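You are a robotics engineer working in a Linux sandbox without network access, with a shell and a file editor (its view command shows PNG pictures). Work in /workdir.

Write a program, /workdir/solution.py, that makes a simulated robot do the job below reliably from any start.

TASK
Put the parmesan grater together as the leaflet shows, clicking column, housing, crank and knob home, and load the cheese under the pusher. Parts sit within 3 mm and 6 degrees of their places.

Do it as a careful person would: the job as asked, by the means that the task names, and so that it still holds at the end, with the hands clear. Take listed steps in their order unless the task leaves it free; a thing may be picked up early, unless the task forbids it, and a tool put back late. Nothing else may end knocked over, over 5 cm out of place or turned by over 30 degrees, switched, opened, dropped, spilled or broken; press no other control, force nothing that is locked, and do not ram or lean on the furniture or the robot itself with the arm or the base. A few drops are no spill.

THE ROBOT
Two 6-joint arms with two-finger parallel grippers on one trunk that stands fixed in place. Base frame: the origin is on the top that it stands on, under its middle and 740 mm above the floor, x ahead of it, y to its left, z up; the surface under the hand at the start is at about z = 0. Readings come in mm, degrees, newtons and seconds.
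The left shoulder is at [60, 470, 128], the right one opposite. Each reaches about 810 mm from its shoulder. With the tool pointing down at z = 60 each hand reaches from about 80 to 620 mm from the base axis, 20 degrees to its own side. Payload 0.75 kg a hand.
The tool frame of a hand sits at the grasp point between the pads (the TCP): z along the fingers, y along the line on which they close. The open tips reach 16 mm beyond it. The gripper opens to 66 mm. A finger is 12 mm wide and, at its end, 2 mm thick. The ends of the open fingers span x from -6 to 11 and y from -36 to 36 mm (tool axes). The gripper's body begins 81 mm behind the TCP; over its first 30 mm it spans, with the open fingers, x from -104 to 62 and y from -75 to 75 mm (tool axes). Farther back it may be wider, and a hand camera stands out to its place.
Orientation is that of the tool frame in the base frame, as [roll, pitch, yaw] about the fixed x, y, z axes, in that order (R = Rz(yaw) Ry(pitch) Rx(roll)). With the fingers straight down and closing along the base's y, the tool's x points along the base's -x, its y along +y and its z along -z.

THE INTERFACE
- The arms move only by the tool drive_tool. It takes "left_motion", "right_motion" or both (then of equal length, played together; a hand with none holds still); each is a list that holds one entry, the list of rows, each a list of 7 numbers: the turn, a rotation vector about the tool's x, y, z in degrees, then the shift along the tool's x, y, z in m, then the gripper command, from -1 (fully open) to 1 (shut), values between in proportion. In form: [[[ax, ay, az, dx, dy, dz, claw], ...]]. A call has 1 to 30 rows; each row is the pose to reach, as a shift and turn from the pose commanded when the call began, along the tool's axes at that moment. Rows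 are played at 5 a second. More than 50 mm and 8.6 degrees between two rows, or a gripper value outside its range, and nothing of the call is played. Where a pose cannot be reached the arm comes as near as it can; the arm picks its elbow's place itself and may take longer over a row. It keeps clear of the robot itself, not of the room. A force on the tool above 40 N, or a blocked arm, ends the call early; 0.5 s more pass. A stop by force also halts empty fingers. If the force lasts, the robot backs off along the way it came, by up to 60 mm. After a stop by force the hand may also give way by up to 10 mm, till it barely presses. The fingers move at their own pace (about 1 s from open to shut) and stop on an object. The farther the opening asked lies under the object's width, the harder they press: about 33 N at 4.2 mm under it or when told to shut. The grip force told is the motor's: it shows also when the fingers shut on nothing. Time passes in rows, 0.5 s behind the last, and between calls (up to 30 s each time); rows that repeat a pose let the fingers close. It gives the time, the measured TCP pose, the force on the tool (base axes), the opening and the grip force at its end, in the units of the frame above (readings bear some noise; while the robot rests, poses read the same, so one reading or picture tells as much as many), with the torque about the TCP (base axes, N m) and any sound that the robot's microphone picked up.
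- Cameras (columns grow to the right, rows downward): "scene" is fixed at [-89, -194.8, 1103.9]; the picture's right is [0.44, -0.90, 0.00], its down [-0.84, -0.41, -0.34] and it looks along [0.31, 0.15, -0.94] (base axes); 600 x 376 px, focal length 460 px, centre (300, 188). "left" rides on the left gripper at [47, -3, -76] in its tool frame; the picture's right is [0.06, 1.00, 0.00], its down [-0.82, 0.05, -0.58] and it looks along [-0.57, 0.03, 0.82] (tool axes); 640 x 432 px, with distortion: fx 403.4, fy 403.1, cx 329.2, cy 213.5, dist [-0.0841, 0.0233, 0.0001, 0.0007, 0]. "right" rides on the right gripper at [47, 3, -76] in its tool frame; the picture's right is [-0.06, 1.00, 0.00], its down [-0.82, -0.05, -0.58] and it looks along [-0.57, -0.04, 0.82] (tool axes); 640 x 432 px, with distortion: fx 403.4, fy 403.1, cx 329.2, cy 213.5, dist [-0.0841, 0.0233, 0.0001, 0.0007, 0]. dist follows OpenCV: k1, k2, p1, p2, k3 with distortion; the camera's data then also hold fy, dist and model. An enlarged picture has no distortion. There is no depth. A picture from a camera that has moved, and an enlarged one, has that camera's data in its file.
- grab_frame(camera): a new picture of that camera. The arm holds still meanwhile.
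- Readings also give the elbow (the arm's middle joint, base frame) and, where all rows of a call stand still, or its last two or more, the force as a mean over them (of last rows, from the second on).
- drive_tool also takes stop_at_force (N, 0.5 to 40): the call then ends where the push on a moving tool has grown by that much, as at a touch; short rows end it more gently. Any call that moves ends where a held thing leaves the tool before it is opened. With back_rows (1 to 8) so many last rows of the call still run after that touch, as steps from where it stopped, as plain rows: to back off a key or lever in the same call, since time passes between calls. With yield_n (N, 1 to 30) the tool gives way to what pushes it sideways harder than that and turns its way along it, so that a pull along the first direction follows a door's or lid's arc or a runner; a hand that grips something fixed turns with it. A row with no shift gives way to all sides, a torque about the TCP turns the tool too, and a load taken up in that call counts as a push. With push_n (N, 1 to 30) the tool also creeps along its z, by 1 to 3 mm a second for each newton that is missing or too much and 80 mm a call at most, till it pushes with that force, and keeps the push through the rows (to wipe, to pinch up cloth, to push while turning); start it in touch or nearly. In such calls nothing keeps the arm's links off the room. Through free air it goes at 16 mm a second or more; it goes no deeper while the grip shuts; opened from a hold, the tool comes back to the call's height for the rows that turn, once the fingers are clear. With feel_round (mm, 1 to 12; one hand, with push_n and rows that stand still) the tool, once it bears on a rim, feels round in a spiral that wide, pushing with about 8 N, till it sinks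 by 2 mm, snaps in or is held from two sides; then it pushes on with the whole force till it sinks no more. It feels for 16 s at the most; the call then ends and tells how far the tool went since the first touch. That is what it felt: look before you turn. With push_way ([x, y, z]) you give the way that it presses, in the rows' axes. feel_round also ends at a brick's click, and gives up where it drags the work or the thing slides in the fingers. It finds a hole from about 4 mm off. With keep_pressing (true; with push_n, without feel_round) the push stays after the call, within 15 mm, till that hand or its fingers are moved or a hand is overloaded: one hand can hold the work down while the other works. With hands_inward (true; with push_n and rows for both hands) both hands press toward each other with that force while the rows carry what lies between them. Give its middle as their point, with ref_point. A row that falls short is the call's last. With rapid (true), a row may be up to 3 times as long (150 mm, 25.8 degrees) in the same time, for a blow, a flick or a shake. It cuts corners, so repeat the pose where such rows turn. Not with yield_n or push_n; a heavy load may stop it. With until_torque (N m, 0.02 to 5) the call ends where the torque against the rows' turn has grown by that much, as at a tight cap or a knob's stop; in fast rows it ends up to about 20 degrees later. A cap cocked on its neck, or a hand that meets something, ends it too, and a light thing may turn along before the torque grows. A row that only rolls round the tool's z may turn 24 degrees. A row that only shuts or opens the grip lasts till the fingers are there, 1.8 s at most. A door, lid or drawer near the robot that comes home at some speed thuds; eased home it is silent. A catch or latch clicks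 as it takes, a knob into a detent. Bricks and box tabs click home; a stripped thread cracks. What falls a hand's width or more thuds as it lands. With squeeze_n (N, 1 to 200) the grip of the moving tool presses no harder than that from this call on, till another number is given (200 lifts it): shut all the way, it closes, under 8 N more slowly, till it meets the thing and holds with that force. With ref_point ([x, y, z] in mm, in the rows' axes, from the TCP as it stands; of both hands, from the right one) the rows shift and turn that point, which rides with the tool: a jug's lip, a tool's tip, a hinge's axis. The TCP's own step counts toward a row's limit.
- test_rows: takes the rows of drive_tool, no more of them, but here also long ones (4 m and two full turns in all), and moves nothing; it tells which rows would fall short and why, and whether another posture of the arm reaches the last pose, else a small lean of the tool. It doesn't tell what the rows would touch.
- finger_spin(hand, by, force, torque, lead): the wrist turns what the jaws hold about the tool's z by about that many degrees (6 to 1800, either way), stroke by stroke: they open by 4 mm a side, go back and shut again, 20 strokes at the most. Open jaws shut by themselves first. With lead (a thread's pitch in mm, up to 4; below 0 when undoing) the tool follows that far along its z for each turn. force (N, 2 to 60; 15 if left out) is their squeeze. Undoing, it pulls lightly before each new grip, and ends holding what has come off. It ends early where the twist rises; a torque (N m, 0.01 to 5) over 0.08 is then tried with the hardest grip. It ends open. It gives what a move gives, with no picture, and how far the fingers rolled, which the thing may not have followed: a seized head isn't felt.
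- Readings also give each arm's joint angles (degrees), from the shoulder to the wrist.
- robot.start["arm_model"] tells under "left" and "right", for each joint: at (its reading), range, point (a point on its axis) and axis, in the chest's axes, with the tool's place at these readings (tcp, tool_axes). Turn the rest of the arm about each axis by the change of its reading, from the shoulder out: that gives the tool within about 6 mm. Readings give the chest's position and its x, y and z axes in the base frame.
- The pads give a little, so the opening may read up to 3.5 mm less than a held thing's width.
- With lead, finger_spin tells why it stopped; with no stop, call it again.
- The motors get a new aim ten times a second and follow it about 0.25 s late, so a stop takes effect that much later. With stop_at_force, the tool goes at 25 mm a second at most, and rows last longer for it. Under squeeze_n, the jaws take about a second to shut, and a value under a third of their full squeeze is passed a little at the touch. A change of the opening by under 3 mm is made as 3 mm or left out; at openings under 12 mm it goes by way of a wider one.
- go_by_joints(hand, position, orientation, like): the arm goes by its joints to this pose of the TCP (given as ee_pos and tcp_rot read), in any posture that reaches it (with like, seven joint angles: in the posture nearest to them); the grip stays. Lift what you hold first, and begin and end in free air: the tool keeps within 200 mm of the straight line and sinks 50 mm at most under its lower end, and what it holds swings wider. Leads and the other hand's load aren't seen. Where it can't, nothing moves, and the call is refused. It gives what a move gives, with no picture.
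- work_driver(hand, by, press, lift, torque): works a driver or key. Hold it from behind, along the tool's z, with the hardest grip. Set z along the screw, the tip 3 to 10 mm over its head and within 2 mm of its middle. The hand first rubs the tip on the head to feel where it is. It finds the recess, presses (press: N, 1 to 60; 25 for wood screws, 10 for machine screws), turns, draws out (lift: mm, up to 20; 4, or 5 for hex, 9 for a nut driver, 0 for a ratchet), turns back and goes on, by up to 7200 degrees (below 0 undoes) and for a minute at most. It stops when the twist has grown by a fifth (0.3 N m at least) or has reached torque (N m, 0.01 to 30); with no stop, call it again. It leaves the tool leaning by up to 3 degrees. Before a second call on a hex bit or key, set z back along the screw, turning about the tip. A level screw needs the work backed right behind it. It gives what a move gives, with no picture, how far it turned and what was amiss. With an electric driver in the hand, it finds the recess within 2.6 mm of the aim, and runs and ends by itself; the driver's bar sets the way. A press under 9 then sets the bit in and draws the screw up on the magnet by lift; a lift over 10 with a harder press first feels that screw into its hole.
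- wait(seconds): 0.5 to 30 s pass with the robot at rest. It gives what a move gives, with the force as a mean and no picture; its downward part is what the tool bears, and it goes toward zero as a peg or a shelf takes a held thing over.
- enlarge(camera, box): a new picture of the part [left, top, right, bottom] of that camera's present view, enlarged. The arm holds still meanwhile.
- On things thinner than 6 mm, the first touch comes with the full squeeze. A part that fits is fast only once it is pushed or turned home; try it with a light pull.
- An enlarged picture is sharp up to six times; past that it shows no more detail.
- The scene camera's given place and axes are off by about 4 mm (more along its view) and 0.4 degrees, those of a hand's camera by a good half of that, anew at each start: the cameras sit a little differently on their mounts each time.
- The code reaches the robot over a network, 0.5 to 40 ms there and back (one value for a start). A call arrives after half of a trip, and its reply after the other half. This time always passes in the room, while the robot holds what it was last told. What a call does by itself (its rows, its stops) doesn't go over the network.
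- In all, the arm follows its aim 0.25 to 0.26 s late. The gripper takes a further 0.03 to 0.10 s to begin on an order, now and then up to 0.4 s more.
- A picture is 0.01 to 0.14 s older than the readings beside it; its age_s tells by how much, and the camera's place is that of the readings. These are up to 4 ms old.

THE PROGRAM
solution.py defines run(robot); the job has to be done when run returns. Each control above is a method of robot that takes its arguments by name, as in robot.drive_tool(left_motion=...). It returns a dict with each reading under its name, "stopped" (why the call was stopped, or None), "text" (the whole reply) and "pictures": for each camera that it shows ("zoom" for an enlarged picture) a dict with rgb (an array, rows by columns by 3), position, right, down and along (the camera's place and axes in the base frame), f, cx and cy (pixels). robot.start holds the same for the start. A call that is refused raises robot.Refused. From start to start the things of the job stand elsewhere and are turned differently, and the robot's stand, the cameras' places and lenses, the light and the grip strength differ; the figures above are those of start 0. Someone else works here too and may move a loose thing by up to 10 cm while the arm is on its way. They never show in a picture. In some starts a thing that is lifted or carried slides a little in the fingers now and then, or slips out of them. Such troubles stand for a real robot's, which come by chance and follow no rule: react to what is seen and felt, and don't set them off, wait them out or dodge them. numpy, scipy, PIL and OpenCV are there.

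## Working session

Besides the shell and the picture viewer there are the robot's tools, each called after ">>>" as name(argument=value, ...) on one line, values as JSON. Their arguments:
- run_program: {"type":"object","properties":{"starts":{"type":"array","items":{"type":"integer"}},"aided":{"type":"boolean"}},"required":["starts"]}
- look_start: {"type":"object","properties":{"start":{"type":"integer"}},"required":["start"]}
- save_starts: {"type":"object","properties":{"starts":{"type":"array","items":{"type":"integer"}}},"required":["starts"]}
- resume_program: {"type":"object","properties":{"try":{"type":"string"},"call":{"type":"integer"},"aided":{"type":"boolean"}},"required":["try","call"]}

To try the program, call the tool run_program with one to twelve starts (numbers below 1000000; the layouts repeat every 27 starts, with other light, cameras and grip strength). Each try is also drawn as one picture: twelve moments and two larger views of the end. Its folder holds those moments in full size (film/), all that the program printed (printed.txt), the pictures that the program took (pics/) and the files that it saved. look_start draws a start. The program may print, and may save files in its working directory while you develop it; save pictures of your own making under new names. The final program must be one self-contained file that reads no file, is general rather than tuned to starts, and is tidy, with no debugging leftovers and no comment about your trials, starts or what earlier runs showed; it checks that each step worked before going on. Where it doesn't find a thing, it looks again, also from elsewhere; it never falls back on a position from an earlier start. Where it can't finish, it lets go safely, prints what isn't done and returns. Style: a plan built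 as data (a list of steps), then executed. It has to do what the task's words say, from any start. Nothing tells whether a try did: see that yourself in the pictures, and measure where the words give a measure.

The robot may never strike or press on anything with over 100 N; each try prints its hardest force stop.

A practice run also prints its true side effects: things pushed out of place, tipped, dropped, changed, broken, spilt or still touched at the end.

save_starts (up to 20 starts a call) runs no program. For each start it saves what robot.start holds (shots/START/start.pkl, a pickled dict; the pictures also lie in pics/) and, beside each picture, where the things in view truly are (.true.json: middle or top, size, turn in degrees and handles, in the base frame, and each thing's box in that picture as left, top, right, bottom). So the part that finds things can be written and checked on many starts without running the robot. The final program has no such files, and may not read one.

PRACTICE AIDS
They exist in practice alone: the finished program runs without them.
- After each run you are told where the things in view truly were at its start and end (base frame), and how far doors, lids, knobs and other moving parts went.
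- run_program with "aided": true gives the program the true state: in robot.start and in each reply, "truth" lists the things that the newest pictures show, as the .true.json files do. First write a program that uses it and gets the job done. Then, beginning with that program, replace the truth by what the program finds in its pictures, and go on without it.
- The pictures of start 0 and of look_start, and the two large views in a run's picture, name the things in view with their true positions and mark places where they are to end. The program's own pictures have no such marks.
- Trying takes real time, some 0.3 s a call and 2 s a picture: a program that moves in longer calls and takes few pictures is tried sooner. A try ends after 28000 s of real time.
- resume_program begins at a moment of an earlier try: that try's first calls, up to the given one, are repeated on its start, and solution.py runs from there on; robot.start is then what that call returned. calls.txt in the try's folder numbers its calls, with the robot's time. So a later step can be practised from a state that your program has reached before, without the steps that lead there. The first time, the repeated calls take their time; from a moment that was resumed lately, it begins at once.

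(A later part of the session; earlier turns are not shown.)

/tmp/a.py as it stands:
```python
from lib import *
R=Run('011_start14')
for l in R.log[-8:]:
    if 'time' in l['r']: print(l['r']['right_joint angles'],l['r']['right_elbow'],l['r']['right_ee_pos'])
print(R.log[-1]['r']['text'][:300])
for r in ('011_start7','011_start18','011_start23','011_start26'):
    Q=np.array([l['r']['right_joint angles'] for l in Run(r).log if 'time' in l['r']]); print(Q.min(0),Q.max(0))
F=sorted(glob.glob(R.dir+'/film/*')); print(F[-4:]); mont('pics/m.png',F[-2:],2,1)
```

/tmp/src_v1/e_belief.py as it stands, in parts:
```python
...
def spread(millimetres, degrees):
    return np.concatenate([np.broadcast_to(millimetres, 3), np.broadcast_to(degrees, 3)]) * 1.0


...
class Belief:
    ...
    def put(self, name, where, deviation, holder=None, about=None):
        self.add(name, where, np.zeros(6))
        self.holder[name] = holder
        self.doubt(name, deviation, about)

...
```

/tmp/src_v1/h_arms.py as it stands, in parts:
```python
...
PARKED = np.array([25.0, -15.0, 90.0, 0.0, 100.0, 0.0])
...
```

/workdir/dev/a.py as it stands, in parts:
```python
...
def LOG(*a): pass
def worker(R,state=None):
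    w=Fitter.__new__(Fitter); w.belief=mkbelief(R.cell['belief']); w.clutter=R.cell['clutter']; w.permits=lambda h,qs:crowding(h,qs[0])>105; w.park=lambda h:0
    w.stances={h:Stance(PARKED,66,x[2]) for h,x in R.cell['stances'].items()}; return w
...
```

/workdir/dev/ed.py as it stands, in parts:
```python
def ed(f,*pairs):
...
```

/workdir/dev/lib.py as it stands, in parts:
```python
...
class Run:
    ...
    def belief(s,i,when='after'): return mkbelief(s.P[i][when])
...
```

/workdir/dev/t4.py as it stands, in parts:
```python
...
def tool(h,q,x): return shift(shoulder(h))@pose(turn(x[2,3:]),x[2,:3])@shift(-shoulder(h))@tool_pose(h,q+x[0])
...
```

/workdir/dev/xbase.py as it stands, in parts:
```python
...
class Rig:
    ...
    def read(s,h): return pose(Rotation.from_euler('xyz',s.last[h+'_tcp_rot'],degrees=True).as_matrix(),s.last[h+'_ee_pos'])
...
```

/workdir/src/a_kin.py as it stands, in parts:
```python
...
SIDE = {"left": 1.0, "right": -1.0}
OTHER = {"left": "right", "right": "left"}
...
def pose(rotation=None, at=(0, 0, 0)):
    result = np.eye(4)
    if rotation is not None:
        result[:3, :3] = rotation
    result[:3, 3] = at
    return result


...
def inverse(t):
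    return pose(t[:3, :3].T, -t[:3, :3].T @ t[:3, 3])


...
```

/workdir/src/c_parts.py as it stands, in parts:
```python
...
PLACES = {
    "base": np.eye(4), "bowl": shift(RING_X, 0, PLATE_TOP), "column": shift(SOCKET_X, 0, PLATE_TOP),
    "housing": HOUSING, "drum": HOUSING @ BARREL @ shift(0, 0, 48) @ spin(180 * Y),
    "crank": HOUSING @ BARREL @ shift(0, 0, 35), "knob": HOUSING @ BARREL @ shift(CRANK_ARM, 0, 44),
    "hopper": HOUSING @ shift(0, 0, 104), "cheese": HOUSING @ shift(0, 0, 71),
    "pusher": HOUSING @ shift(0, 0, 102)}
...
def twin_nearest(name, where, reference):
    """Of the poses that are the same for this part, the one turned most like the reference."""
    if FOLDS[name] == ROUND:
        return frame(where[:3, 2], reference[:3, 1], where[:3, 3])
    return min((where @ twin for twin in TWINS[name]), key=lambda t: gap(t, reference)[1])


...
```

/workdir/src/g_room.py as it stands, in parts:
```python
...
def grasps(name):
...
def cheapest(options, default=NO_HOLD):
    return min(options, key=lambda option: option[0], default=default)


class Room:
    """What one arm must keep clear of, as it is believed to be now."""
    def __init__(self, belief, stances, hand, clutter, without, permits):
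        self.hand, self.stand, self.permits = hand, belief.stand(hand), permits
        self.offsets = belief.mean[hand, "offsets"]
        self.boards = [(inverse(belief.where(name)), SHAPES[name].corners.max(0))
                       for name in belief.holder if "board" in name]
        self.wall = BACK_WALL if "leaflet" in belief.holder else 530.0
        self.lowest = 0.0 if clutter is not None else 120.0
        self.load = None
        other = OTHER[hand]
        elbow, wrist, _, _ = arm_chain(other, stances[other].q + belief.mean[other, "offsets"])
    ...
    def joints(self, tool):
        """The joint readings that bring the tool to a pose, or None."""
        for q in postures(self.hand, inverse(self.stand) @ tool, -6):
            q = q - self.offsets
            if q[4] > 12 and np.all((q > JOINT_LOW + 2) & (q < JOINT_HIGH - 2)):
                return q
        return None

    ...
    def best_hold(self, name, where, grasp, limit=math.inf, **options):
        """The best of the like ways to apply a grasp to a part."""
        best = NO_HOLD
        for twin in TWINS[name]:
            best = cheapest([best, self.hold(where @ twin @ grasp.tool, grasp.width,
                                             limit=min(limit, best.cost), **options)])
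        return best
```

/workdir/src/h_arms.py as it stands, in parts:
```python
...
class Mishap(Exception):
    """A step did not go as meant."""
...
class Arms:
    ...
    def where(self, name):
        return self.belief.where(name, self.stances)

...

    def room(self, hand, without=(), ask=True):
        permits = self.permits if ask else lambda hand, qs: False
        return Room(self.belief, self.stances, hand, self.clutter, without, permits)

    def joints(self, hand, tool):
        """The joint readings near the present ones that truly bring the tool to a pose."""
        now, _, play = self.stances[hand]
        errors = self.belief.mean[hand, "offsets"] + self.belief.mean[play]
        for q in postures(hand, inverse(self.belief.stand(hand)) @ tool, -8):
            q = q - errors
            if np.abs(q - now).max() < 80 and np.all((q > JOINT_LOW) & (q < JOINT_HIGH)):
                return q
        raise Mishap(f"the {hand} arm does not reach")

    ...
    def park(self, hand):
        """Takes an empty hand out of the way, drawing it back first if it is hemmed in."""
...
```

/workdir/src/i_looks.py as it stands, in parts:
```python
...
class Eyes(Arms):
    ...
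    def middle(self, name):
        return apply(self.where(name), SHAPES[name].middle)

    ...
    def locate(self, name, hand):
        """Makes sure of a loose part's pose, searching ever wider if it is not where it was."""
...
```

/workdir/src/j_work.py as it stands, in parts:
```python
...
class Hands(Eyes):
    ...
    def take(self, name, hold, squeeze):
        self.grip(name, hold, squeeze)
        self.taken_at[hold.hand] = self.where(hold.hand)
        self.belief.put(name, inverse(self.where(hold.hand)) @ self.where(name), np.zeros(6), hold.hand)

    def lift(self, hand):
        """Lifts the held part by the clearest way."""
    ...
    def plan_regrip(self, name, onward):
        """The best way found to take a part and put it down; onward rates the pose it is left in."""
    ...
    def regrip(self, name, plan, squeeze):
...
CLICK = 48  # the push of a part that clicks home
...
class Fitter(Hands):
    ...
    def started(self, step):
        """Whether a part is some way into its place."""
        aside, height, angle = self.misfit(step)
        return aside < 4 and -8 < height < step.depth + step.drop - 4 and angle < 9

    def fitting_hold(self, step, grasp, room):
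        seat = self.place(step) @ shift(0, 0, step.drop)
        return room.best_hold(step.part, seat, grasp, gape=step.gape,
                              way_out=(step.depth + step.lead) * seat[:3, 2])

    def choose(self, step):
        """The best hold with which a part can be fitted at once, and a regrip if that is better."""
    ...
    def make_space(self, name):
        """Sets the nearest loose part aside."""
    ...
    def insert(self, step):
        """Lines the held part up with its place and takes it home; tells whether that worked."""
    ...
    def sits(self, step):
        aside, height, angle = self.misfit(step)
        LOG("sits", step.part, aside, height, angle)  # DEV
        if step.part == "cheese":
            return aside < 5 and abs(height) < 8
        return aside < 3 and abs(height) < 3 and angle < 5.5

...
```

```bash
cd /workdir; cat src/j_work.py
```

```text
# ----------------------------------------------------------------------------------------------
# Taking parts, turning them over and putting them down
# ----------------------------------------------------------------------------------------------
ON_PADS = shift(PAD)
# A put-down between two grips: how poor it is, the hold to take and the tool's pose to let go in.
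Regrip = namedtuple("Regrip", "cost hold tool")


class Hands(Eyes):
    """Grips and releases parts, checking each by the opening and by the hand's camera."""

    def __init__(self, robot):
        super().__init__(robot)
        self.taken_at = {}  # the tool's pose in which each hand took what it holds
        self.engaged = set()  # the hands whose fingers are round something

    def grip(self, name, hold, squeeze=200):
        """Closes a hand on a part, looking on the way that it still is where it was."""
        hand, grasp = hold.hand, inverse(self.where(name)) @ hold.tool
        self.jaws[hand] = min(OPEN, hold.width + GAPE)
        self.travel(hand, self.room(hand).joints(hold.tool @ shift(0, 0, -STANDOFF)))
        self.engaged.add(hand)
        for back, slack in ((22, [2, 1.2, 4]), (0, [1.2, 0.8, 1.5])):
            self.confirm(hand, name)
            self.settle(hand, self.where(name) @ grasp @ shift(0, 0, -back), ON_PADS, spread(slack, 1.5))
        self.confirm(hand, name)
        self.set_jaws(hand, 0.0, squeeze)
        LOG("grip", name, hand, "opening", self.stances[hand].opening, hold.width, self.stances[hand].q.round())  # DEV
        if abs(self.stances[hand].opening - hold.width) > min(5, 0.6 * hold.width):
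            raise Mishap(f"the fingers did not close on the {name} as meant")

    def confirm(self, hand, name):
        view = self.snap(hand)
        self.take_bearings(view)
        for doubt in (0.5, 2.5):
            self.belief.doubt(name, spread(doubt, doubt))
            if self.track(view, name) is not False:
                return
        raise Mishap(f"the {name} is no longer where it was")

    def take(self, name, hold, squeeze):
        self.grip(name, hold, squeeze)
        self.taken_at[hold.hand] = self.where(hold.hand)
        self.belief.put(name, inverse(self.where(hold.hand)) @ self.where(name), np.zeros(6), hold.hand)

    def lift(self, hand):
        """Lifts the held part by the clearest way."""
        room, tool = self.room(hand), self.where(hand)

        def worth(way):
            qs, strain = room.strain([shift(length * way) @ tool for length in (12, 26, FAR)])
            if strain == math.inf:
                return -math.inf
            return 10 * way[2] + sum(min(room.clearance(q, self.stances[hand].opening), 6) for q in qs)

        ways = [Z] + [about_z(yaw) @ about_y(lean) @ Z for lean in (30, 60) for yaw in range(0, 360, 45)]
        self.slide(hand, shift(FAR * max(ways, key=worth)) @ tool)
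        self.check_grip(hand)

    def check_grip(self, hand):
        """Measures how the held part sits in the fingers, and returns the view taken for it."""
        name, view = self.held(hand), self.snap(hand)
        pads, results = inverse(self.belief.mean[name]) @ ON_PADS, []
        for slip in (spread([1.2, 0.6, 1.2], [1, 2, 1]), spread([5, 1, 5], [4, 14, 4])):
            trial = self.belief.copy()
            trial.doubt(name, slip, pads)
            seen, trial = tracked_in(trial, view, name)
            if seen:
                results.append((trial.support(view, name)[0] - 0.05 * len(results), trial))
        if not results or self.stances[hand].opening < 1.5:
            raise Mishap(f"the {name} is not to be seen in the fingers")
        self.belief = max(results, key=lambda result: result[0])[1]
        GRIP(self, view, name, pads, results)  # DEV
        return view

    def let_go(self, hand, gape=GAPE):
        """Opens the fingers and draws them back."""
        name = self.held(hand)
        if name:
            self.belief.put(name, self.where(name), spread(2, 3))
        if self.jaws[hand] == 0:
            self.relax(hand)
            self.set_jaws(hand, self.stances[hand].opening + gape + 1)
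        self.engaged.discard(hand)
        self.slide(hand, self.where(hand) @ shift(0, 0, -STANDOFF))

    def put_down(self, hand, tool):
        """Lowers the held part to a pose of the tool, or until it rests, and lets go of it."""
        above, tip = shift(25 * Z) @ tool, pose(tool[:3, :3].T, PAD)
        if gap(self.where(hand), above)[0] > 50 or gap(self.where(hand), above)[1] > 10:
            self.travel(hand, self.room(hand).joints(shift(FAR * Z) @ tool))
        self.slide(hand, above)
        self.feed(hand, shift(-2.5 * Z) @ tool, tip, 3, pace=4.5)
        self.let_go(hand)

    def free_spots(self, name, room):
        """Level spots with space round them for a part, the nearest first."""
        rim = circles((0.75 * SHAPES[name].radius + 6, 0), sides=12)[0]
        cells, spots = room.cells[room.cells[:, 2] < 150], []
        for spot in SPOTS[within(SPOTS, np.array([[130, -500], [500, 420]]))]:
            levels = room.floor(spot + rim)
            space = np.linalg.norm((cells - spot)[:, :2], axis=1).min() - SHAPES[name].radius
            if np.ptp(levels) == 0 and space > 20:
                spots.append((norm(spot - self.middle(name)) - 3 * min(space, 70), [*spot[:2], levels[0]]))
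        return [spot for _, spot in sorted(spots)]

    def plan_regrip(self, name, onward):
        """The best way found to take a part and put it down; onward rates the pose it is left in."""
        where, shape, attitudes = self.where(name), SHAPES[name], []
        for hand in SIDE:
            room = self.room(hand)
            for grasp in grasps(name):
                hold = room.best_hold(name, where, grasp, 12.0)
                for twin, up in itertools.product(TWINS[name], RESTS[name] if hold.hand else []):
                    tool = twin @ grasp.tool
                    if up @ tool[:3, 2] < -0.2 and abs(up @ tool[:3, 1]) < 0.75:
                        doubt = hold.cost + 6 * abs(up @ tool[:3, 1]) + 2 * up @ tool[:3, 2] - up[2]
                        attitudes.append((math.exp(-doubt / 2), hold, pose(upright(up)), tool))
        rooms = {hand: self.room(hand, [name], ask=False) for hand in SIDE}
        spots, best = self.free_spots(name, rooms["right"]), Regrip(math.inf, None, None)
        if not attitudes or not spots:
            return best
        odds, rated = np.array([attitude[0] for attitude in attitudes]), 0
        for i in RANDOM.choice(len(odds), 1500, p=odds / odds.sum()):
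            _, hold, rest, tool = attitudes[i]
            spot = spots[int(len(spots) * RANDOM.uniform() ** 2)]
            middle, lowest = apply(rest, shape.middle), apply(rest, shape.corners)[:, 2].min()
            there = (shift(spot) @ spin(RANDOM.uniform(0, 360) * Z)
                     @ shift(-middle[0], -middle[1], -lowest) @ rest)
            cost = hold.cost + norm(spot - self.middle(name)) / 200
            cost += rooms[hold.hand].hold(there @ tool, hold.width, limit=min(best.cost - cost, 7)).cost
            if cost < best.cost:
                best = cheapest([best, Regrip(cost + onward(there, best.cost - cost), hold, there @ tool)])
                rated += 1
                if rated == 50:
                    break
        return best

    def regrip(self, name, plan, squeeze):
        hand = plan.hold.hand
        there = plan.tool @ inverse(plan.hold.tool) @ self.where(name)
        LOG("regrip", name, hand, plan.cost, there[:3, 3].round(), "up", there[2, :3])  # DEV
        self.park(OTHER[hand])
        self.take(name, plan.hold, squeeze)
        self.lift(hand)
        hold = self.room(hand).hold(there @ inverse(self.belief.mean[name]), plan.hold.width)
        self.put_down(hand, hold.tool if hold.cost < math.inf else plan.tool)


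# ----------------------------------------------------------------------------------------------
# Fitting the parts
# ----------------------------------------------------------------------------------------------
# A step of the leaflet. mate: the part that it goes on; depth: how far it goes in (mm); lead: from
# how far before that it is lined up; push: the most force (N) that takes it home; braced: the
# other hand holds the drum against the push; drop: how high over its place it is let go.
Step = namedtuple("Step", "part hand mate depth lead push braced drop squeeze gape",
                  defaults=(25, 3, False, 0, 200, GAPE))
CLICK = 48  # the push of a part that clicks home
ATTEMPTS, TIME_LIMIT = 7, 3600


class Fitter(Hands):
    """Carries out the leaflet's steps, and tries again when one goes wrong."""

    def __init__(self, robot):
        super().__init__(robot)
        self.clicks_before = 0

    def place(self, step):
        """The pose in which a part belongs, reckoned from the part that it goes on."""
        nominal = self.where("base") @ PLACES[step.mate]
        mate = twin_nearest(step.mate, self.where(step.mate), nominal)
        return pose((nominal @ inverse(PLACES[step.mate]) @ PLACES[step.part])[:3, :3]
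                    if step.braced else (mate @ inverse(PLACES[step.mate]) @ PLACES[step.part])[:3, :3],
                    (mate @ inverse(PLACES[step.mate]) @ PLACES[step.part])[:3, 3])

    def misfit(self, step):
        """How far a part is from its place: to the side and along its axis (mm), and in degrees."""
        place = self.place(step)
        where = twin_nearest(step.part, self.where(step.part), place)
        offset = (inverse(place) @ where)[:3, 3]
        return norm(offset[:2]), offset[2], gap(where, place)[1]

    def started(self, step):
        """Whether a part is some way into its place."""
        aside, height, angle = self.misfit(step)
        return aside < 4 and -8 < height < step.depth + step.drop - 4 and angle < 9

    def fitting_hold(self, step, grasp, room):
        seat = self.place(step) @ shift(0, 0, step.drop)
        return room.best_hold(step.part, seat, grasp, gape=step.gape,
                              way_out=(step.depth + step.lead) * seat[:3, 2])

    def choose(self, step):
        """The best hold with which a part can be fitted at once, and a regrip if that is better."""
        name, room = step.part, self.room(step.hand, [step.part], ask=False)
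        usable = [grasp._replace(cost=grasp.cost + self.fitting_hold(step, grasp, room).cost)
                  for grasp in grasps(name)]
        usable.sort(key=lambda grasp: grasp.cost)

        def direct(room, where, limit=math.inf):
            best = NO_HOLD
            for grasp in usable:
                if grasp.cost < min(limit, best.cost):
                    hold = room.best_hold(name, where, grasp, min(limit, best.cost) - grasp.cost)
                    best = cheapest([best, hold._replace(cost=hold.cost + grasp.cost)])
            return best

        hold = direct(self.room(step.hand), self.where(name))
        if hold.cost > usable[0].cost + 5:
            self.park("left")
            self.park("right")
            plan = self.plan_regrip(name, lambda where, limit: min(
                direct(room, where, min(limit, 20)).cost, 30 - 8 * where[2, 2]))
            if plan.cost < hold.cost:
                return hold, plan
        return hold, None

    def make_space(self, name):
        """Sets the nearest loose part aside."""
        others = [(norm(self.middle(other) - self.middle(name)) - SHAPES[other].radius, other)
                  for other in self.loose() if other != name]
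        distance, other = min(others, default=(math.inf, None))
        if distance < 110:
            step = next(step for step in PLAN if step.part == other)
            self.locate(other, step.hand)
            plan = self.plan_regrip(other, lambda where, limit: 10 * (1 - where[2, 2]) + 20 * ramp(
                norm(where[:3, 3] - self.middle(name)), 170, 100))
            if plan.hold:
                return self.regrip(other, plan, step.squeeze)
        raise Mishap(f"there is no way to take hold of the {name}")

    def fetch(self, step):
        """Gets a part into the hand in a grip that it can be fitted with."""
        for _ in range(4):
            self.locate(step.part, step.hand)
            self.park(OTHER[step.hand])
            hold, plan = self.choose(step)
            LOG("hold", step.part, hold.cost, hold.tool[:3, 2] if hold.hand else "")  # DEV
            if self.started(step):
                if step.push != CLICK and self.sits(step):
                    return
                if hold.hand:
                    return self.take(step.part, hold, step.squeeze)
            if plan:
                self.regrip(step.part, plan, step.squeeze)
            elif hold.hand:
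                self.take(step.part, hold, step.squeeze)
                return self.lift(step.hand)
            else:
                self.make_space(step.part)
        raise Mishap(f"the {step.part} does not come to lie as it should")

    def post_watcher(self, step):
        """Brings the other hand's camera to where it sees the part go in from the side."""
        watcher, mouth = OTHER[step.hand], apply(self.place(step), (step.depth + step.drop) * Z)
        own = (self.where(step.hand) @ self.belief.mean[step.hand, "mount"])[:3, 3] - mouth
        try:
            self.go_to_view(watcher, [mouth], (220, 320), (20, 50), lambda camera, q: norm(
                np.cross(unit(own), unit(camera[:3, 3] - mouth))))
        except Mishap:
            return None
        return watcher

    def watch(self, step, watcher):
        """Measures a held part against the grater."""
        self.belief.doubt("base", spread([0.4, 0.4, 0], [0, 0, 0.15]))
        seen = self.track_grater(self.check_grip(step.hand))
        if watcher:
            view = self.snap(watcher, apply(self.place(step), (step.depth + step.drop + 20) * Z), 80)
            seen |= self.track_grater(view)
            self.track(view, step.part)
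        if not seen:
            raise Mishap(f"the {step.mate} is not where it was")

    def brace(self, hand):
        """Takes hold of the drum's collar and holds the drum home."""
        room, hold = self.room(hand), NO_HOLD
        for grasp in grasps("drum"):
            option = room.best_hold("drum", self.where("drum"), grasp, hold.cost - grasp.cost, way_out=0 * Z)
            hold = cheapest([hold, option._replace(cost=option.cost + grasp.cost)])
        if not hold.hand:
            raise Mishap("there is no way to hold the drum")
        self.grip("drum", hold)
        tip = inverse(self.where(hand)) @ self.where("drum")
        out = self.misfit(next(step for step in PLAN if step.part == "drum"))[1]
        if out > 1.2:
            self.feed(hand, self.where("drum") @ shift(0, 0, -out - 1) @ inverse(tip), tip, 3)
            self.belief.put("drum", inverse(self.where("base")) @ self.where(hand) @ tip,
                            spread(0.5, 0.5), "base")
        self.belief.doubt("drum", spread(0.6, 0.5))

    def clicked(self):
        return self.clicks > self.clicks_before

    def insert(self, step):
        """Lines the held part up with its place and takes it home; tells whether that worked."""
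        name, hand, other = step.part, step.hand, OTHER[step.hand]
        twin = inverse(self.where(name)) @ twin_nearest(name, self.where(name), self.place(step))
        brace = other if step.braced else None

        def at(height):
            tip = self.belief.mean[name] @ twin
            return self.place(step) @ shift(0, 0, step.drop + height) @ inverse(tip), tip

        if self.started(step):
            if brace:
                self.brace(brace)
        else:
            watcher = self.post_watcher(step)
            self.watch(step, watcher)
            if brace:
                self.brace(brace)
                watcher = None
                self.watch(step, watcher)
            self.settle(hand, *at(step.depth + 15), spread([2, 2, 4], 1.5))
            self.watch(step, watcher)
            for height in (11, 7):
                self.settle(hand, *at(step.depth + height), spread([3, 3, 1], 1.5), tries=1)
            self.settle(hand, *at(step.depth + 3.5), IN_LINE)
        try:
            short = self.feed(hand, *at(3.5), 9, brace, pace=5 if step.depth > 50 else 3.5)
            if short < 3 and not self.clicked():
                self.feed(hand, *at(-10 if step.push == CLICK else -2.5 if step.push else 0),
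                          step.push, brace)
        except Mishap:
            short = math.inf
        self.relax(*self.engaged)
        LOG("inserted", name, np.array(self.misfit(step)), short, self.clicked())  # DEV
        if self.clicked() if step.push == CLICK else short < 3:
            return True
        if self.stances[hand].opening < 1.5:
            raise Mishap(f"the {name} has slipped from the fingers")
        goal, tip = at(step.depth + 12)
        if self.feed(hand, goal, tip @ spin(180 * X), 6, pace=6) > 10:
            return True
        self.slide(hand, at(step.depth + step.lead)[0])
        if brace:
            self.let_go(brace)
        return False

    def fit(self, step):
        """Carries the held part to its place, puts it in and lets go."""
        name, hand = step.part, step.hand
        if not self.started(step):
            grasp = Grasp(inverse(self.belief.mean[name]), self.stances[hand].opening, 0)
            hold = self.fitting_hold(step, grasp, self.room(hand))
            LOG("fit", name, hold.cost, "pad", apply(grasp[0], PAD), "z", grasp[0][:3, 2], "y", grasp[0][:3, 1])  # DEV
            if not hold.hand:
                raise Mishap(f"the {name} cannot be fitted as it is held")
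            before = shift((step.depth + step.lead) * self.place(step)[:3, 2]) @ hold.tool
            self.travel(hand, self.room(hand).joints(before))
        if not any(self.insert(step) for _ in range(3)):
            raise Mishap(f"the {name} does not go in")
        where = shift(-step.drop * Z) @ inverse(self.where("base")) @ self.where(name)
        self.belief.put(name, where, spread(1.5, 2), "base")
        self.let_go(hand, step.gape)
        if step.braced:
            self.let_go(OTHER[hand])
            self.belief.doubt("drum", spread(1, 1))
            self.belief.doubt("crank", spread(1, [1, 1, 4]), np.eye(4))

    def sits(self, step):
        aside, height, angle = self.misfit(step)
        LOG("sits", step.part, aside, height, angle)  # DEV
        if step.part == "cheese":
            return aside < 5 and abs(height) < 8
        return aside < 3 and abs(height) < 3 and angle < 5.5

    def verify(self, step):
        """Looks whether a part that has been let go sits in its place."""
        name, seen, self.views = step.part, 0, []
        for look in range(4):
            if look < 2 and name != "cheese":
                view = self.snap(OTHER[step.hand], self.middle(name), 90) if look else self.snap(step.hand)
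            else:
                self.park(OTHER[step.hand])
                view = self.look_round(step.hand, self.middle(name),
                                       (72, 90) if name == "cheese" else (25, 60))
            self.track_grater(view, but=name)
            seen += bool(self.track(view, name))
            if look and seen and self.sits(step):
                break
        self.views = []
        if not (step.push == CLICK and self.clicked()) and not (seen and self.sits(step)):
            self.belief.put(name, self.where(name), spread(3, 3))
            raise Mishap(f"the {name} does not sit in its place")

    def clear_hands(self, step=None):
        """Puts back what a hand still holds, and takes both hands out of the way."""
        for hand in sorted(self.engaged, key=lambda hand: bool(self.held(hand))):
            name = self.held(hand)
            if name:
                self.relax(hand)
            own = step is not None and name == step.part
            if name and self.stances[hand].opening < 1.5:
                fallen = shift(0, 0, 6 - apply(self.where(name), SHAPES[name].corners)[:, 2].min())
                over = own and self.misfit(step)[0] < 10 and (self.place(step)[2, 2] > 0.9
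                                                             or self.started(step))
                self.belief.put(name, self.place(step) if over else fallen @ self.where(name), spread(3, 3))
            elif name and not (own and self.started(step)):
                self.put_down(hand, self.taken_at[hand])
                continue
            self.let_go(hand)
        for hand in SIDE:
            self.park(hand)

    def assemble(self, step, again):
        """One attempt at a step."""
        if again:
            self.check_grater()
        if self.belief.holder.get(step.part) != "base":
            if not (step.push == CLICK and self.clicked() and self.started(step)):
                self.clicks_before = self.clicks
                self.fetch(step)
            if self.held(step.hand):
                self.fit(step)
            else:
                self.belief.put(step.part, inverse(self.where("base")) @ self.where(step.part),
                                spread(1.5, 2), "base")
        self.verify(step)

    def persist(self, step=None):
        """Surveys the table or carries out a step, trying again after a mishap."""
        self.clicks_before = self.clicks
        for attempt in range(ATTEMPTS):
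            try:
                if step or attempt:
                    self.clear_hands(step)
                if self.reading["time"] > TIME_LIMIT:
                    break
                self.assemble(step, attempt > 0) if step else self.survey()
                return True
            except Mishap as mishap:
                LOG("MISHAP", mishap, _tb.extract_tb(mishap.__traceback__)[-1].name, ">".join(f.name for f in _tb.extract_tb(mishap.__traceback__)[1:] if f.name[0] != "_"))  # DEV
                print(f"{step.part if step else 'survey'}: {mishap}")
        return False

    def withdraw(self, step):
        for _ in range(3):
            try:
                return self.clear_hands(step)
            except Mishap as mishap:
                print(f"withdrawing: {mishap}")


PLAN = [
    Step("bowl", "left", "base", depth=6),
    Step("column", "right", "base", depth=20, push=CLICK),
    Step("housing", "right", "column", depth=16, push=CLICK),
    Step("drum", "left", "housing", depth=64, lead=40, push=3),
    Step("crank", "right", "drum", depth=13, lead=50, push=CLICK, braced=True),
    Step("knob", "right", "crank", depth=18, lead=45, push=CLICK, braced=True),
    Step("hopper", "right", "housing", depth=14),
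    Step("cheese", "left", "housing", depth=24, push=0, drop=40, squeeze=5, gape=5),
    Step("pusher", "right", "housing", depth=24, lead=35, push=0, drop=1.5),
]


def run(robot):
    fitter, done, step = Fitter(robot), [], None
    if RESUME(fitter) or fitter.persist():
        for step in PLAN:
            if SAVE(fitter, step): continue  # DEV
            if not fitter.persist(step):
                break
            done.append(step)
    fitter.withdraw(step)
    left = [step.part for step in PLAN if step not in done]
    print("Not done: " + ", ".join(left) if left else "The grater is put together and loaded.")
```

```bash
cd /workdir; cat dev/a.py dev/lib.py dev/ed.py dev/show.py dev/calls.py; ls start0/pics pics | head -40
```

```text
from lib import *
def LOG(*a): pass
def worker(R,state=None):
    w=Fitter.__new__(Fitter); w.belief=mkbelief(R.cell['belief']); w.clutter=R.cell['clutter']; w.permits=lambda h,qs:crowding(h,qs[0])>105; w.park=lambda h:0
    w.stances={h:Stance(PARKED,66,x[2]) for h,x in R.cell['stances'].items()}; return w
if __name__=='__main__':
  for st in (7,18,23,26):
    R=Run(f'011_start{st}'); w=worker(R); out=[]
    V=[R.view(i) for i in range(22)]; B=R.belief(21); t=time.time(); e,B2=found_in(B,V,'leaflet',TABLE); print('leaflet',e,B2.where('leaflet')[:2,3]-B2.where('base')[:2,3]-np.subtract(R.truth['leaflet']['centre'],R.truth['base']['centre'])[:2],time.time()-t)
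    w.belief.put('leaflet',B2.where('leaflet'),spread(1,1))
    if st==23: w.belief.mean['housing']=w.belief.mean['housing']@spin(180*Z)
    for step in PLAN:
        t=time.time(); h,p=w.choose(step)
        out.append('%s %.1f %s %.0fs'%(step.part,h.cost,'REGRIP %.1f %.1f %s'%(p.cost,p.hold.cost,p.tool[:3,3].round()) if p else '',time.time()-t))
        w.belief.put(step.part,PLACES[step.part],spread(1,1),'base')
    print(st,len(w.clutter),'|'.join(out))
import os; os.environ['OMP_NUM_THREADS']=os.environ['OPENBLAS_NUM_THREADS']='1'
import sys,glob,time,pickle,json
sys.path.insert(0,'/workdir/dev')
for f in sorted(glob.glob('/workdir/src/*.py')): exec(compile(open(f).read(),f,'exec'))
cv2.setNumThreads(1)
from loglib import load,rgb
from mont import mont
from plot import panel
np.set_printoptions(precision=2,suppress=True,linewidth=170,legacy='1.25')
TRUE={'grater base':'base','grater column':'column','grater housing':'housing','grating drum':'drum','grater hopper':'hopper','cheese pusher':'pusher','parmesan chunk':'cheese','grater crank':'crank','grater knob':'knob','cheese bowl':'bowl','wide parts board':'wide board','small parts board':'small board','leaflet':'leaflet'}
def draw(B,v,scale=1,names=None,text=''):
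    im=cv2.resize(np.clip(v.image[:,:,::-1],0,255).astype(np.uint8),None,fx=scale,fy=scale,interpolation=cv2.INTER_CUBIC)
    for n in (B.holder if names is None else names):
        s=B.sight(v,n,400)
        for x,y in (v.pixels(apply(s.relative,s.points))+0.5)*scale-0.5: cv2.circle(im,(int(x*16),int(y*16)),10,(0,255,0),-1,cv2.LINE_AA,4)
    cv2.putText(im,text,(3,16),0,0.55,(0,255,255),1)
    return im
def survey(run):
    run=glob.glob(f'/workdir/runs/{run}')[0]
    st=pickle.load(open(run+'/start.pkl','rb')) if os.path.exists(run+'/start.pkl') else pickle.load(open('/workdir/shots/%s/start.pkl'%run.split('start')[-1],'rb'))
    L=load(run)
    M={h:inverse(tool_pose(h,np.delete(st['arm_model'][h]['at'],2)))@camera_pose(st['pictures'][h]) for h in SIDE}
    G={h:white_balance(st['pictures'][h]) for h in SIDE}
    B=Belief(M); B.add('none',np.zeros(6),JOINT_PLAY); V=[]; truth={}
    for l in L:
        for t in l['r'].get('truth',[]):
            if t['name'] in TRUE: truth[TRUE[t['name']]]=t
        if 'pic' in l and l['kw']['camera']!='scene':
            h=l['kw']['camera']; q=min(postures(h,camera_pose(l['pic'])@inverse(M[h]),-5),key=lambda q:abs(q-l['q'][h]).sum())
            if l['name']=='grab_frame': key=('play',l['n'])
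            v=View(rgb(l['pic']),h,{h:Stance(q,66,key),OTHER[h]:Stance(l['q'][OTHER[h]],66,'none')},G[h],M[h]); v.l=l; V.append(v)
    return B,V,truth
def mkbelief(s):
    B=Belief({}); B.mean,B.holder,B.covariance=dict(s[0]),dict(s[1]),s[2].copy(); return B
class Run:
    def __init__(s,run):
        s.dir=run if os.path.isdir(run) else sorted(glob.glob(f'/workdir/runs/{run}'))[-1]
        s.log=pickle.load(open(s.dir+'/log.pkl','rb')); s.cell=pickle.load(open(s.dir+'/cell.pkl','rb'))
        s.P=[l for l in s.log if l['pics']]
        F=sorted(glob.glob(s.dir+'/pics/*.png'),key=lambda f:int(os.path.basename(f).split('_')[0])); s.F=F[len(F)-len(s.P):]
        s.truth={}
        for l in s.log:
            for t in l['r'].get('truth',[]): s.truth.setdefault(TRUE.get(t['name']),t)
    def view(s,i):
        l=s.P[i]; (c,p),=l['pics'].items(); assert s.F[i].endswith(c+'.png'); h=l['kw']['camera']
        return View(dict(p,rgb=cv2.imread(s.F[i])[:,:,::-1]),h,{k:Stance(*x) for k,x in l['stances'].items()},s.cell['gains'][h],s.cell['mounts'][h])
    def belief(s,i,when='after'): return mkbelief(s.P[i][when])
    def draw(s,i,scale=1,names=None,when='after'): return draw(s.belief(i,when),s.view(i),scale,names,'%s p%d'%(s.dir.split('/')[-1],i))
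def ed(f,*pairs):
    import glob
    f=glob.glob(f'/workdir/src/{f}_*.py')[0] if len(f)==1 else f
    s=open(f).read()
    for a,b in zip(pairs[::2],pairs[1::2]):
        if isinstance(a,tuple):
            assert s.count(a[0])==1,(f,a[0],s.count(a[0])); i=s.index(a[0]); j=s.index(a[1],i+len(a[0])) if a[1] else len(s); s=s[:i]+b+s[j:]
        else:
            assert s.count(a)==1,(f,a,s.count(a)); s=s.replace(a,b)
    open(f,'w').write(s)
from lib import *
# show.py cols scale run:pics,... (suffix r = raw, b = belief before)
ims=[]
for a in sys.argv[3:]:
    r,ps=a.split(':'); R=Run(r if '_' in r else '*_start'+r)
    for p in ps.split(','): ims.append(R.draw(int(p.rstrip('rb')),float(sys.argv[2]),[] if p[-1]=='r' else None,'before' if p[-1]=='b' else 'after'))
mont('/workdir/pics/m.png',ims,int(sys.argv[1]))
from lib import *
R=Run(sys.argv[1]); a,b=int(sys.argv[2]),int(sys.argv[3]); h=sys.argv[4]
for l in R.log:
    if a<=l['n']<=b and 'time' in l['r']:
        r=l['r']; m=l['kw'].get(h+'_motion')
        print(l['n'],l['stack'].split('>',1)[-1][-28:],'%.1f'%r['time'],np.delete(r[h+'_joint angles'],2),np.array(r[h+'_ee_pos']),'op',r[h+'_opening'],r[h+'_gripper_force'],'F',np.array(r.get(h+'_mean force',r[h+'_ft_force'])),(len(m[0]),(np.array(m[0][-1])*[1,1,1,1e3,1e3,1e3,1]).round(1)) if m else '')
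pics:
m.png
m2.png
s1.png
s13.png
s14.png
s15.png
s16.png
s18.png
s19.png
s23.png
s3.png
s4.png
s5.png
s7.png
scenes0.png
scenes1.png

start0/pics:
000_left.json
000_left.png
000_right.json
000_right.png
000_scene.json
000_scene.png
```

View /workdir/start0/pics/000_scene.png

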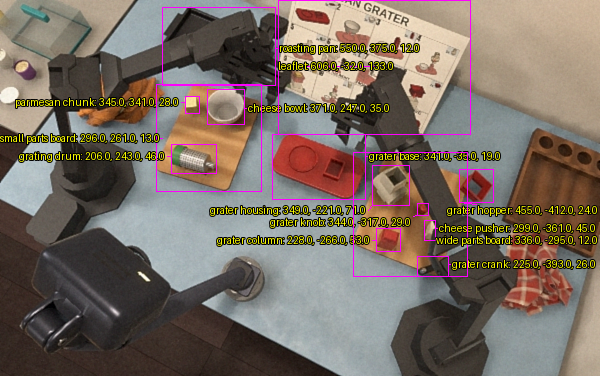

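```bash
cd /workdir/dev; cat > b.py <<'E'
from a import *
for st in (7,18,26):
    R=Run(f'011_start{st}'); w=worker(R)
    for step in PLAN[:7]: w.belief.put(step.part,PLACES[step.part],spread(1,1),'base')
    step=PLAN[7]; room=w.room('left',['cheese'],ask=False); r2=w.room('left')
    print(st,w.middle('cheese'),w.where('cheese')[2,:3],w.middle('base'),w.middle('bowl'),R.truth['cheese']['centre'])
    for g in grasps('cheese'):
        print('  ',g.tool[:3,2],round(g.cost,1),'fit %.1f'%w.fitting_hold(step,g,room).cost,'take %.1f'%r2.best_hold('cheese',w.where('cheese'),g).cost)
E
timeout 300 python b.py
```

```text
7 [316.35 321.44  25.78] [-0.   -0.01  1.  ] [265.64 -41.83  19.49] [262.41   2.26  41.37] [324.0, 322.0, 28.0]
   [ 0.  0. -1.] 0.0 fit inf take 0.7
   [ 0.26  0.   -0.97] 0.1 fit inf take 0.8
   [-0.26  0.   -0.97] 0.1 fit inf take 0.8
   [ 0.5   0.   -0.87] 0.2 fit 3.1 take 0.8
   [-0.5   0.   -0.87] 0.2 fit 2.9 take 0.8
   [ 0.71  0.   -0.71] 0.5 fit inf take 1.0
   [-0.71  0.   -0.71] 0.5 fit inf take 1.0
   [ 0.87  0.   -0.5 ] 0.9 fit inf take 1.1
   [-0.87  0.   -0.5 ] 0.9 fit inf take 2.1
   [ 0.97  0.   -0.26] 1.4 fit inf take 1.4
   [-0.97  0.   -0.26] 1.4 fit inf take 1.5
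   [ 1.  0. -0.] 2.0 fit inf take 1.1
   [-1.  0. -0.] 2.0 fit inf take 1.1
   [0.97 0.   0.26] 2.7 fit inf take 1.6
   [-0.97  0.    0.26] 2.7 fit inf take 1.5
   [0.87 0.   0.5 ] 3.6 fit inf take 2.1
   [-0.87  0.    0.5 ] 3.6 fit inf take 1.8
   [0.71 0.   0.71] 4.5 fit inf take 2.2
   [-0.71  0.    0.71] 4.5 fit inf take 1.8
   [0.5  0.   0.87] 5.6 fit inf take inf
   [-0.5   0.    0.87] 5.6 fit inf take inf
   [0.26 0.   0.97] 6.7 fit inf take inf
   [-0.26  0.    0.97] 6.7 fit inf take inf
   [-0.  0.  1.] 8.0 fit inf take inf
18 [254.44 368.92  15.4 ] [-0.01  0.01 -1.  ] [333.1  -23.58  19.42] [341.11  19.89  41.31] [240.0, 367.0, 16.0]
   [ 0.  0. -1.] 0.0 fit inf take 0.7
   [ 0.26  0.   -0.97] 0.1 fit inf take 0.8
   [-0.26  0.   -0.97] 0.1 fit inf take 0.8
   [ 0.5   0.   -0.87] 0.2 fit inf take 0.9
   [-0.5   0.   -0.87] 0.2 fit inf take 0.8
   [ 0.71  0.   -0.71] 0.5 fit inf take 1.0
   [-0.71  0.   -0.71] 0.5 fit inf take 1.0
   [ 0.87  0.   -0.5 ] 0.9 fit inf take 1.2
   [-0.87  0.   -0.5 ] 0.9 fit inf take 1.4
   [ 0.97  0.   -0.26] 1.4 fit inf take 1.0
   [-0.97  0.   -0.26] 1.4 fit inf take 1.1
   [ 1.  0. -0.] 2.0 fit inf take 0.8
   [-1.  0. -0.] 2.0 fit inf take 0.8
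   [0.97 0.   0.26] 2.7 fit inf take 1.1
   [-0.97  0.    0.26] 2.7 fit inf take 1.0
   [0.87 0.   0.5 ] 3.6 fit inf take 1.3
   [-0.87  0.    0.5 ] 3.6 fit inf take 1.2
   [0.71 0.   0.71] 4.5 fit inf take 1.4
   [-0.71  0.    0.71] 4.5 fit inf take inf
   [0.5  0.   0.87] 5.6 fit inf take inf
   [-0.5   0.    0.87] 5.6 fit inf take inf
   [0.26 0.   0.97] 6.7 fit inf take inf
   [-0.26  0.    0.97] 6.7 fit inf take inf
   [-0.  0.  1.] 8.0 fit inf take inf
26 [403.   282.29  26.93] [-0.   -0.02  1.  ] [312.63 -49.23  19.42] [313.83  -5.04  41.3 ] [403.0, 285.0, 28.0]
   [ 0.  0. -1.] 0.0 fit inf take 0.7
   [ 0.26  0.   -0.97] 0.1 fit inf take 0.8
   [-0.26  0.   -0.97] 0.1 fit inf take 0.8
   [ 0.5   0.   -0.87] 0.2 fit inf take 0.8
   [-0.5   0.   -0.87] 0.2 fit inf take 0.8
   [ 0.71  0.   -0.71] 0.5 fit inf take 1.0
   [-0.71  0.   -0.71] 0.5 fit inf take 1.0
   [ 0.87  0.   -0.5 ] 0.9 fit inf take 1.1
   [-0.87  0.   -0.5 ] 0.9 fit inf take 1.6
   [ 0.97  0.   -0.26] 1.4 fit inf take 1.0
   [-0.97  0.   -0.26] 1.4 fit inf take 1.3
   [ 1.  0. -0.] 2.0 fit inf take 0.8
   [-1.  0. -0.] 2.0 fit inf take 0.9
   [0.97 0.   0.26] 2.7 fit inf take 1.1
   [-0.97  0.    0.26] 2.7 fit inf take 1.1
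   [0.87 0.   0.5 ] 3.6 fit inf take 1.6
   [-0.87  0.    0.5 ] 3.6 fit inf take 1.4
   [0.71 0.   0.71] 4.5 fit inf take 1.7
   [-0.71  0.    0.71] 4.5 fit inf take 1.5
   [0.5  0.   0.87] 5.6 fit inf take inf
   [-0.5   0.    0.87] 5.6 fit inf take inf
   [0.26 0.   0.97] 6.7 fit inf take inf
   [-0.26  0.    0.97] 6.7 fit inf take inf
   [-0.  0.  1.] 8.0 fit inf take inf
```

```bash
cd /workdir/dev; cat > /tmp/e.py <<'E'
import sys; sys.path.insert(0,'/workdir/dev')
from ed import ed
ed('h',('    def room(self, hand, without=(), ask=True):','    def joints(self, hand, tool):'),'''    def room(self, hand):
        return Room(self.belief, self.stances, hand, self.clutter, (), self.permits)

    def rooms(self, without=()):
        """Each arm's room once the other is parked, and perhaps a part is out of the way."""
        parked = {hand: stance._replace(q=PARKED) for hand, stance in self.stances.items()}
        permits = (lambda hand, qs: False) if without else self.permits
        return {hand: Room(self.belief, parked, hand, self.clutter, without, permits) for hand in SIDE}

''')
ed('j','''        for hand in SIDE:
            room = self.room(hand)
            for grasp in grasps(name):
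''','''        for room in self.rooms().values():
            for grasp in grasps(name):
''','''        rooms = {hand: self.room(hand, [name], ask=False) for hand in SIDE}
''','''        rooms = self.rooms([name])
''',
('# A step of the leaflet.','CLICK = 48'),'''# A step of the leaflet. hands: those that may do it; mate: the part that it goes on; depth: how far
# it goes in (mm); lead: from how far before that it is lined up; push: the most force (N) that takes
# it home; braced: the other hand holds the drum against the push; drop: how high over its place it
# is let go.
Step = namedtuple("Step", "part hands mate depth lead push braced drop squeeze gape",
                  defaults=(25, 3, False, 0, 200, GAPE))
''',
'''        self.clicks_before = 0

''','''        self.clicks_before = 0
        self.hand = "left"  # the hand that does the present step

''',
('        nominal = self.where("base") @ PLACES[step.mate]','    def misfit'),'''        base = self.where("base")
        mate = twin_nearest(step.mate, self.where(step.mate), base @ PLACES[step.mate])
        place = mate @ inverse(PLACES[step.mate]) @ PLACES[step.part]
        return pose((base @ PLACES[step.part])[:3, :3], place[:3, 3]) if step.braced else place

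''',
('        name, room = step.part, self.room(step.hand, [step.part], ask=False)','    def make_space'),'''        name, cleared = step.part, self.rooms([step.part])
        usable = [(grasp.cost + self.fitting_hold(step, grasp, cleared[hand]).cost, hand, grasp)
                  for hand in step.hands for grasp in grasps(name)]
        usable.sort(key=lambda option: option[0])

        def direct(rooms, where, limit=math.inf):
            best = NO_HOLD
            for cost, hand, grasp in usable:
                if cost < min(limit, best.cost):
                    hold = rooms[hand].best_hold(name, where, grasp, min(limit, best.cost) - cost)
                    best = cheapest([best, hold._replace(cost=hold.cost + cost)])
            return best

        hold = direct(self.rooms(), self.where(name))
        if hold.cost > usable[0][0] + 5:
            plan = self.plan_regrip(name, lambda where, limit: min(
                direct(cleared, where, min(limit, 20)).cost, 30 - 8 * where[2, 2]))
            if plan.cost + 2 < hold.cost:
                return hold, plan
        return hold, None

''',
'self.locate(other, step.hand)','self.locate(other, step.hands[0])',
('            self.locate(step.part, step.hand)','    def post_watcher'),'''            self.locate(step.part, step.hands[0])
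            if self.started(step) and step.push != CLICK and self.sits(step):
                return
            hold, plan = self.choose(step)
            LOG("hold", step.part, hold.hand, hold.cost, hold.tool[:3, 2] if hold.hand else "")  # DEV
            if hold.hand and (self.started(step) or not plan):
                self.hand = hold.hand
                self.take(step.part, hold, step.squeeze)
                if not self.started(step):
                    self.lift(hold.hand)
                return
            if plan:
                self.regrip(step.part, plan, step.squeeze)
            else:
                self.make_space(step.part)
        raise Mishap(f"the {step.part} does not come to lie as it should")

''',
'''        self.park(OTHER[hand])
        self.take(name, plan.hold, squeeze)''','''        self.take(name, plan.hold, squeeze)''',
'''    def take(self, name, hold, squeeze):
''','''    def take(self, name, hold, squeeze):
        self.park(OTHER[hold.hand])
''',
('PLAN = [','def run'),'''LEFT_FIRST, RIGHT_FIRST = ("left", "right"), ("right", "left")
PLAN = [
    Step("bowl", LEFT_FIRST, "base", depth=6),
    Step("column", RIGHT_FIRST, "base", depth=20, push=CLICK),
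    Step("housing", RIGHT_FIRST, "column", depth=16, push=CLICK),
    Step("drum", ("left",), "housing", depth=64, lead=40, push=3),
    Step("crank", ("right",), "drum", depth=13, lead=50, push=CLICK, braced=True),
    Step("knob", ("right",), "crank", depth=18, lead=45, push=CLICK, braced=True),
    Step("hopper", RIGHT_FIRST, "housing", depth=14),
    Step("cheese", LEFT_FIRST, "housing", depth=20, push=0, drop=43, squeeze=5, gape=5),
    Step("pusher", RIGHT_FIRST, "housing", depth=24, lead=35, push=0, drop=1.5),
]


''')
s=open('/workdir/src/j_work.py').read()
import re
s=re.sub(r'step\.hand\b','self.hand',s); open('/workdir/src/j_work.py','w').write(s)
E
python /tmp/e.py; grep -n "self.hand\b" ../src/j_work.py; sed -i '/V=\[R.view/d;/w.belief.put(.leaflet/d' a.py; sed -i "s/'%s %.1f %s %.0fs'%(step.part,h.cost/'%s %s %.1f %s %.0fs'%(step.part,h.hand,h.cost/" a.py; timeout 550 python a.py
```

```text
170:        self.hand = "left"  # the hand that does the present step
242:                self.hand = hold.hand
255:        watcher, mouth = OTHER[self.hand], apply(self.place(step), (step.depth + step.drop) * Z)
256:        own = (self.where(self.hand) @ self.belief.mean[self.hand, "mount"])[:3, 3] - mouth
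267:        seen = self.track_grater(self.check_grip(self.hand))
297:        name, hand, other = step.part, self.hand, OTHER[self.hand]
343:        name, hand = step.part, self.hand
374:                view = self.snap(OTHER[self.hand], self.middle(name), 90) if look else self.snap(self.hand)
376:                self.park(OTHER[self.hand])
377:                view = self.look_round(self.hand, self.middle(name),
415:            if self.held(self.hand):
7 1969 bowl left 1.9  2s|column right 1.6  1s|housing right 6.7 REGRIP 2.8 0.8 [ 440. -117.   41.] 2s|drum left 4.6  2s|crank right 13.9  2s|knob right 2.5  2s|hopper right 1.6  1s|cheese left 2.8  1s|pusher right 1.1  0s
18 2304 bowl left 1.9  2s|column right 1.0  1s|housing None inf REGRIP 34.8 2.3 [199. -94.  36.] 2s|drum left 2.9  2s|crank None inf REGRIP 7.2 1.9 [ 155. -240.   20.] 2s|knob right 4.5  2s|hopper right 1.8  1s|cheese left 3.6  1s|pusher right 1.1  0s
23 3843 bowl left 1.8  2s|column right 1.0  1s|housing None inf  0s|drum left 3.5  3s|crank right 3.5  1s|knob right 2.6  1s|hopper right 2.1  1s|cheese left 3.2  2s|pusher right 1.5  0s
26 1855 bowl left 1.9  1s|column right 1.6  1s|housing right 0.9  0s|drum left 2.9  2s|crank right 3.0  1s|knob right 2.2  2s|hopper right 1.6  1s|cheese left 3.6  1s|pusher right 3.3  0s
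```

```bash
cd /workdir; cat src/*.py dev/trace.py > solution.py; python -c "import solution"
```

```text
(no output)
```

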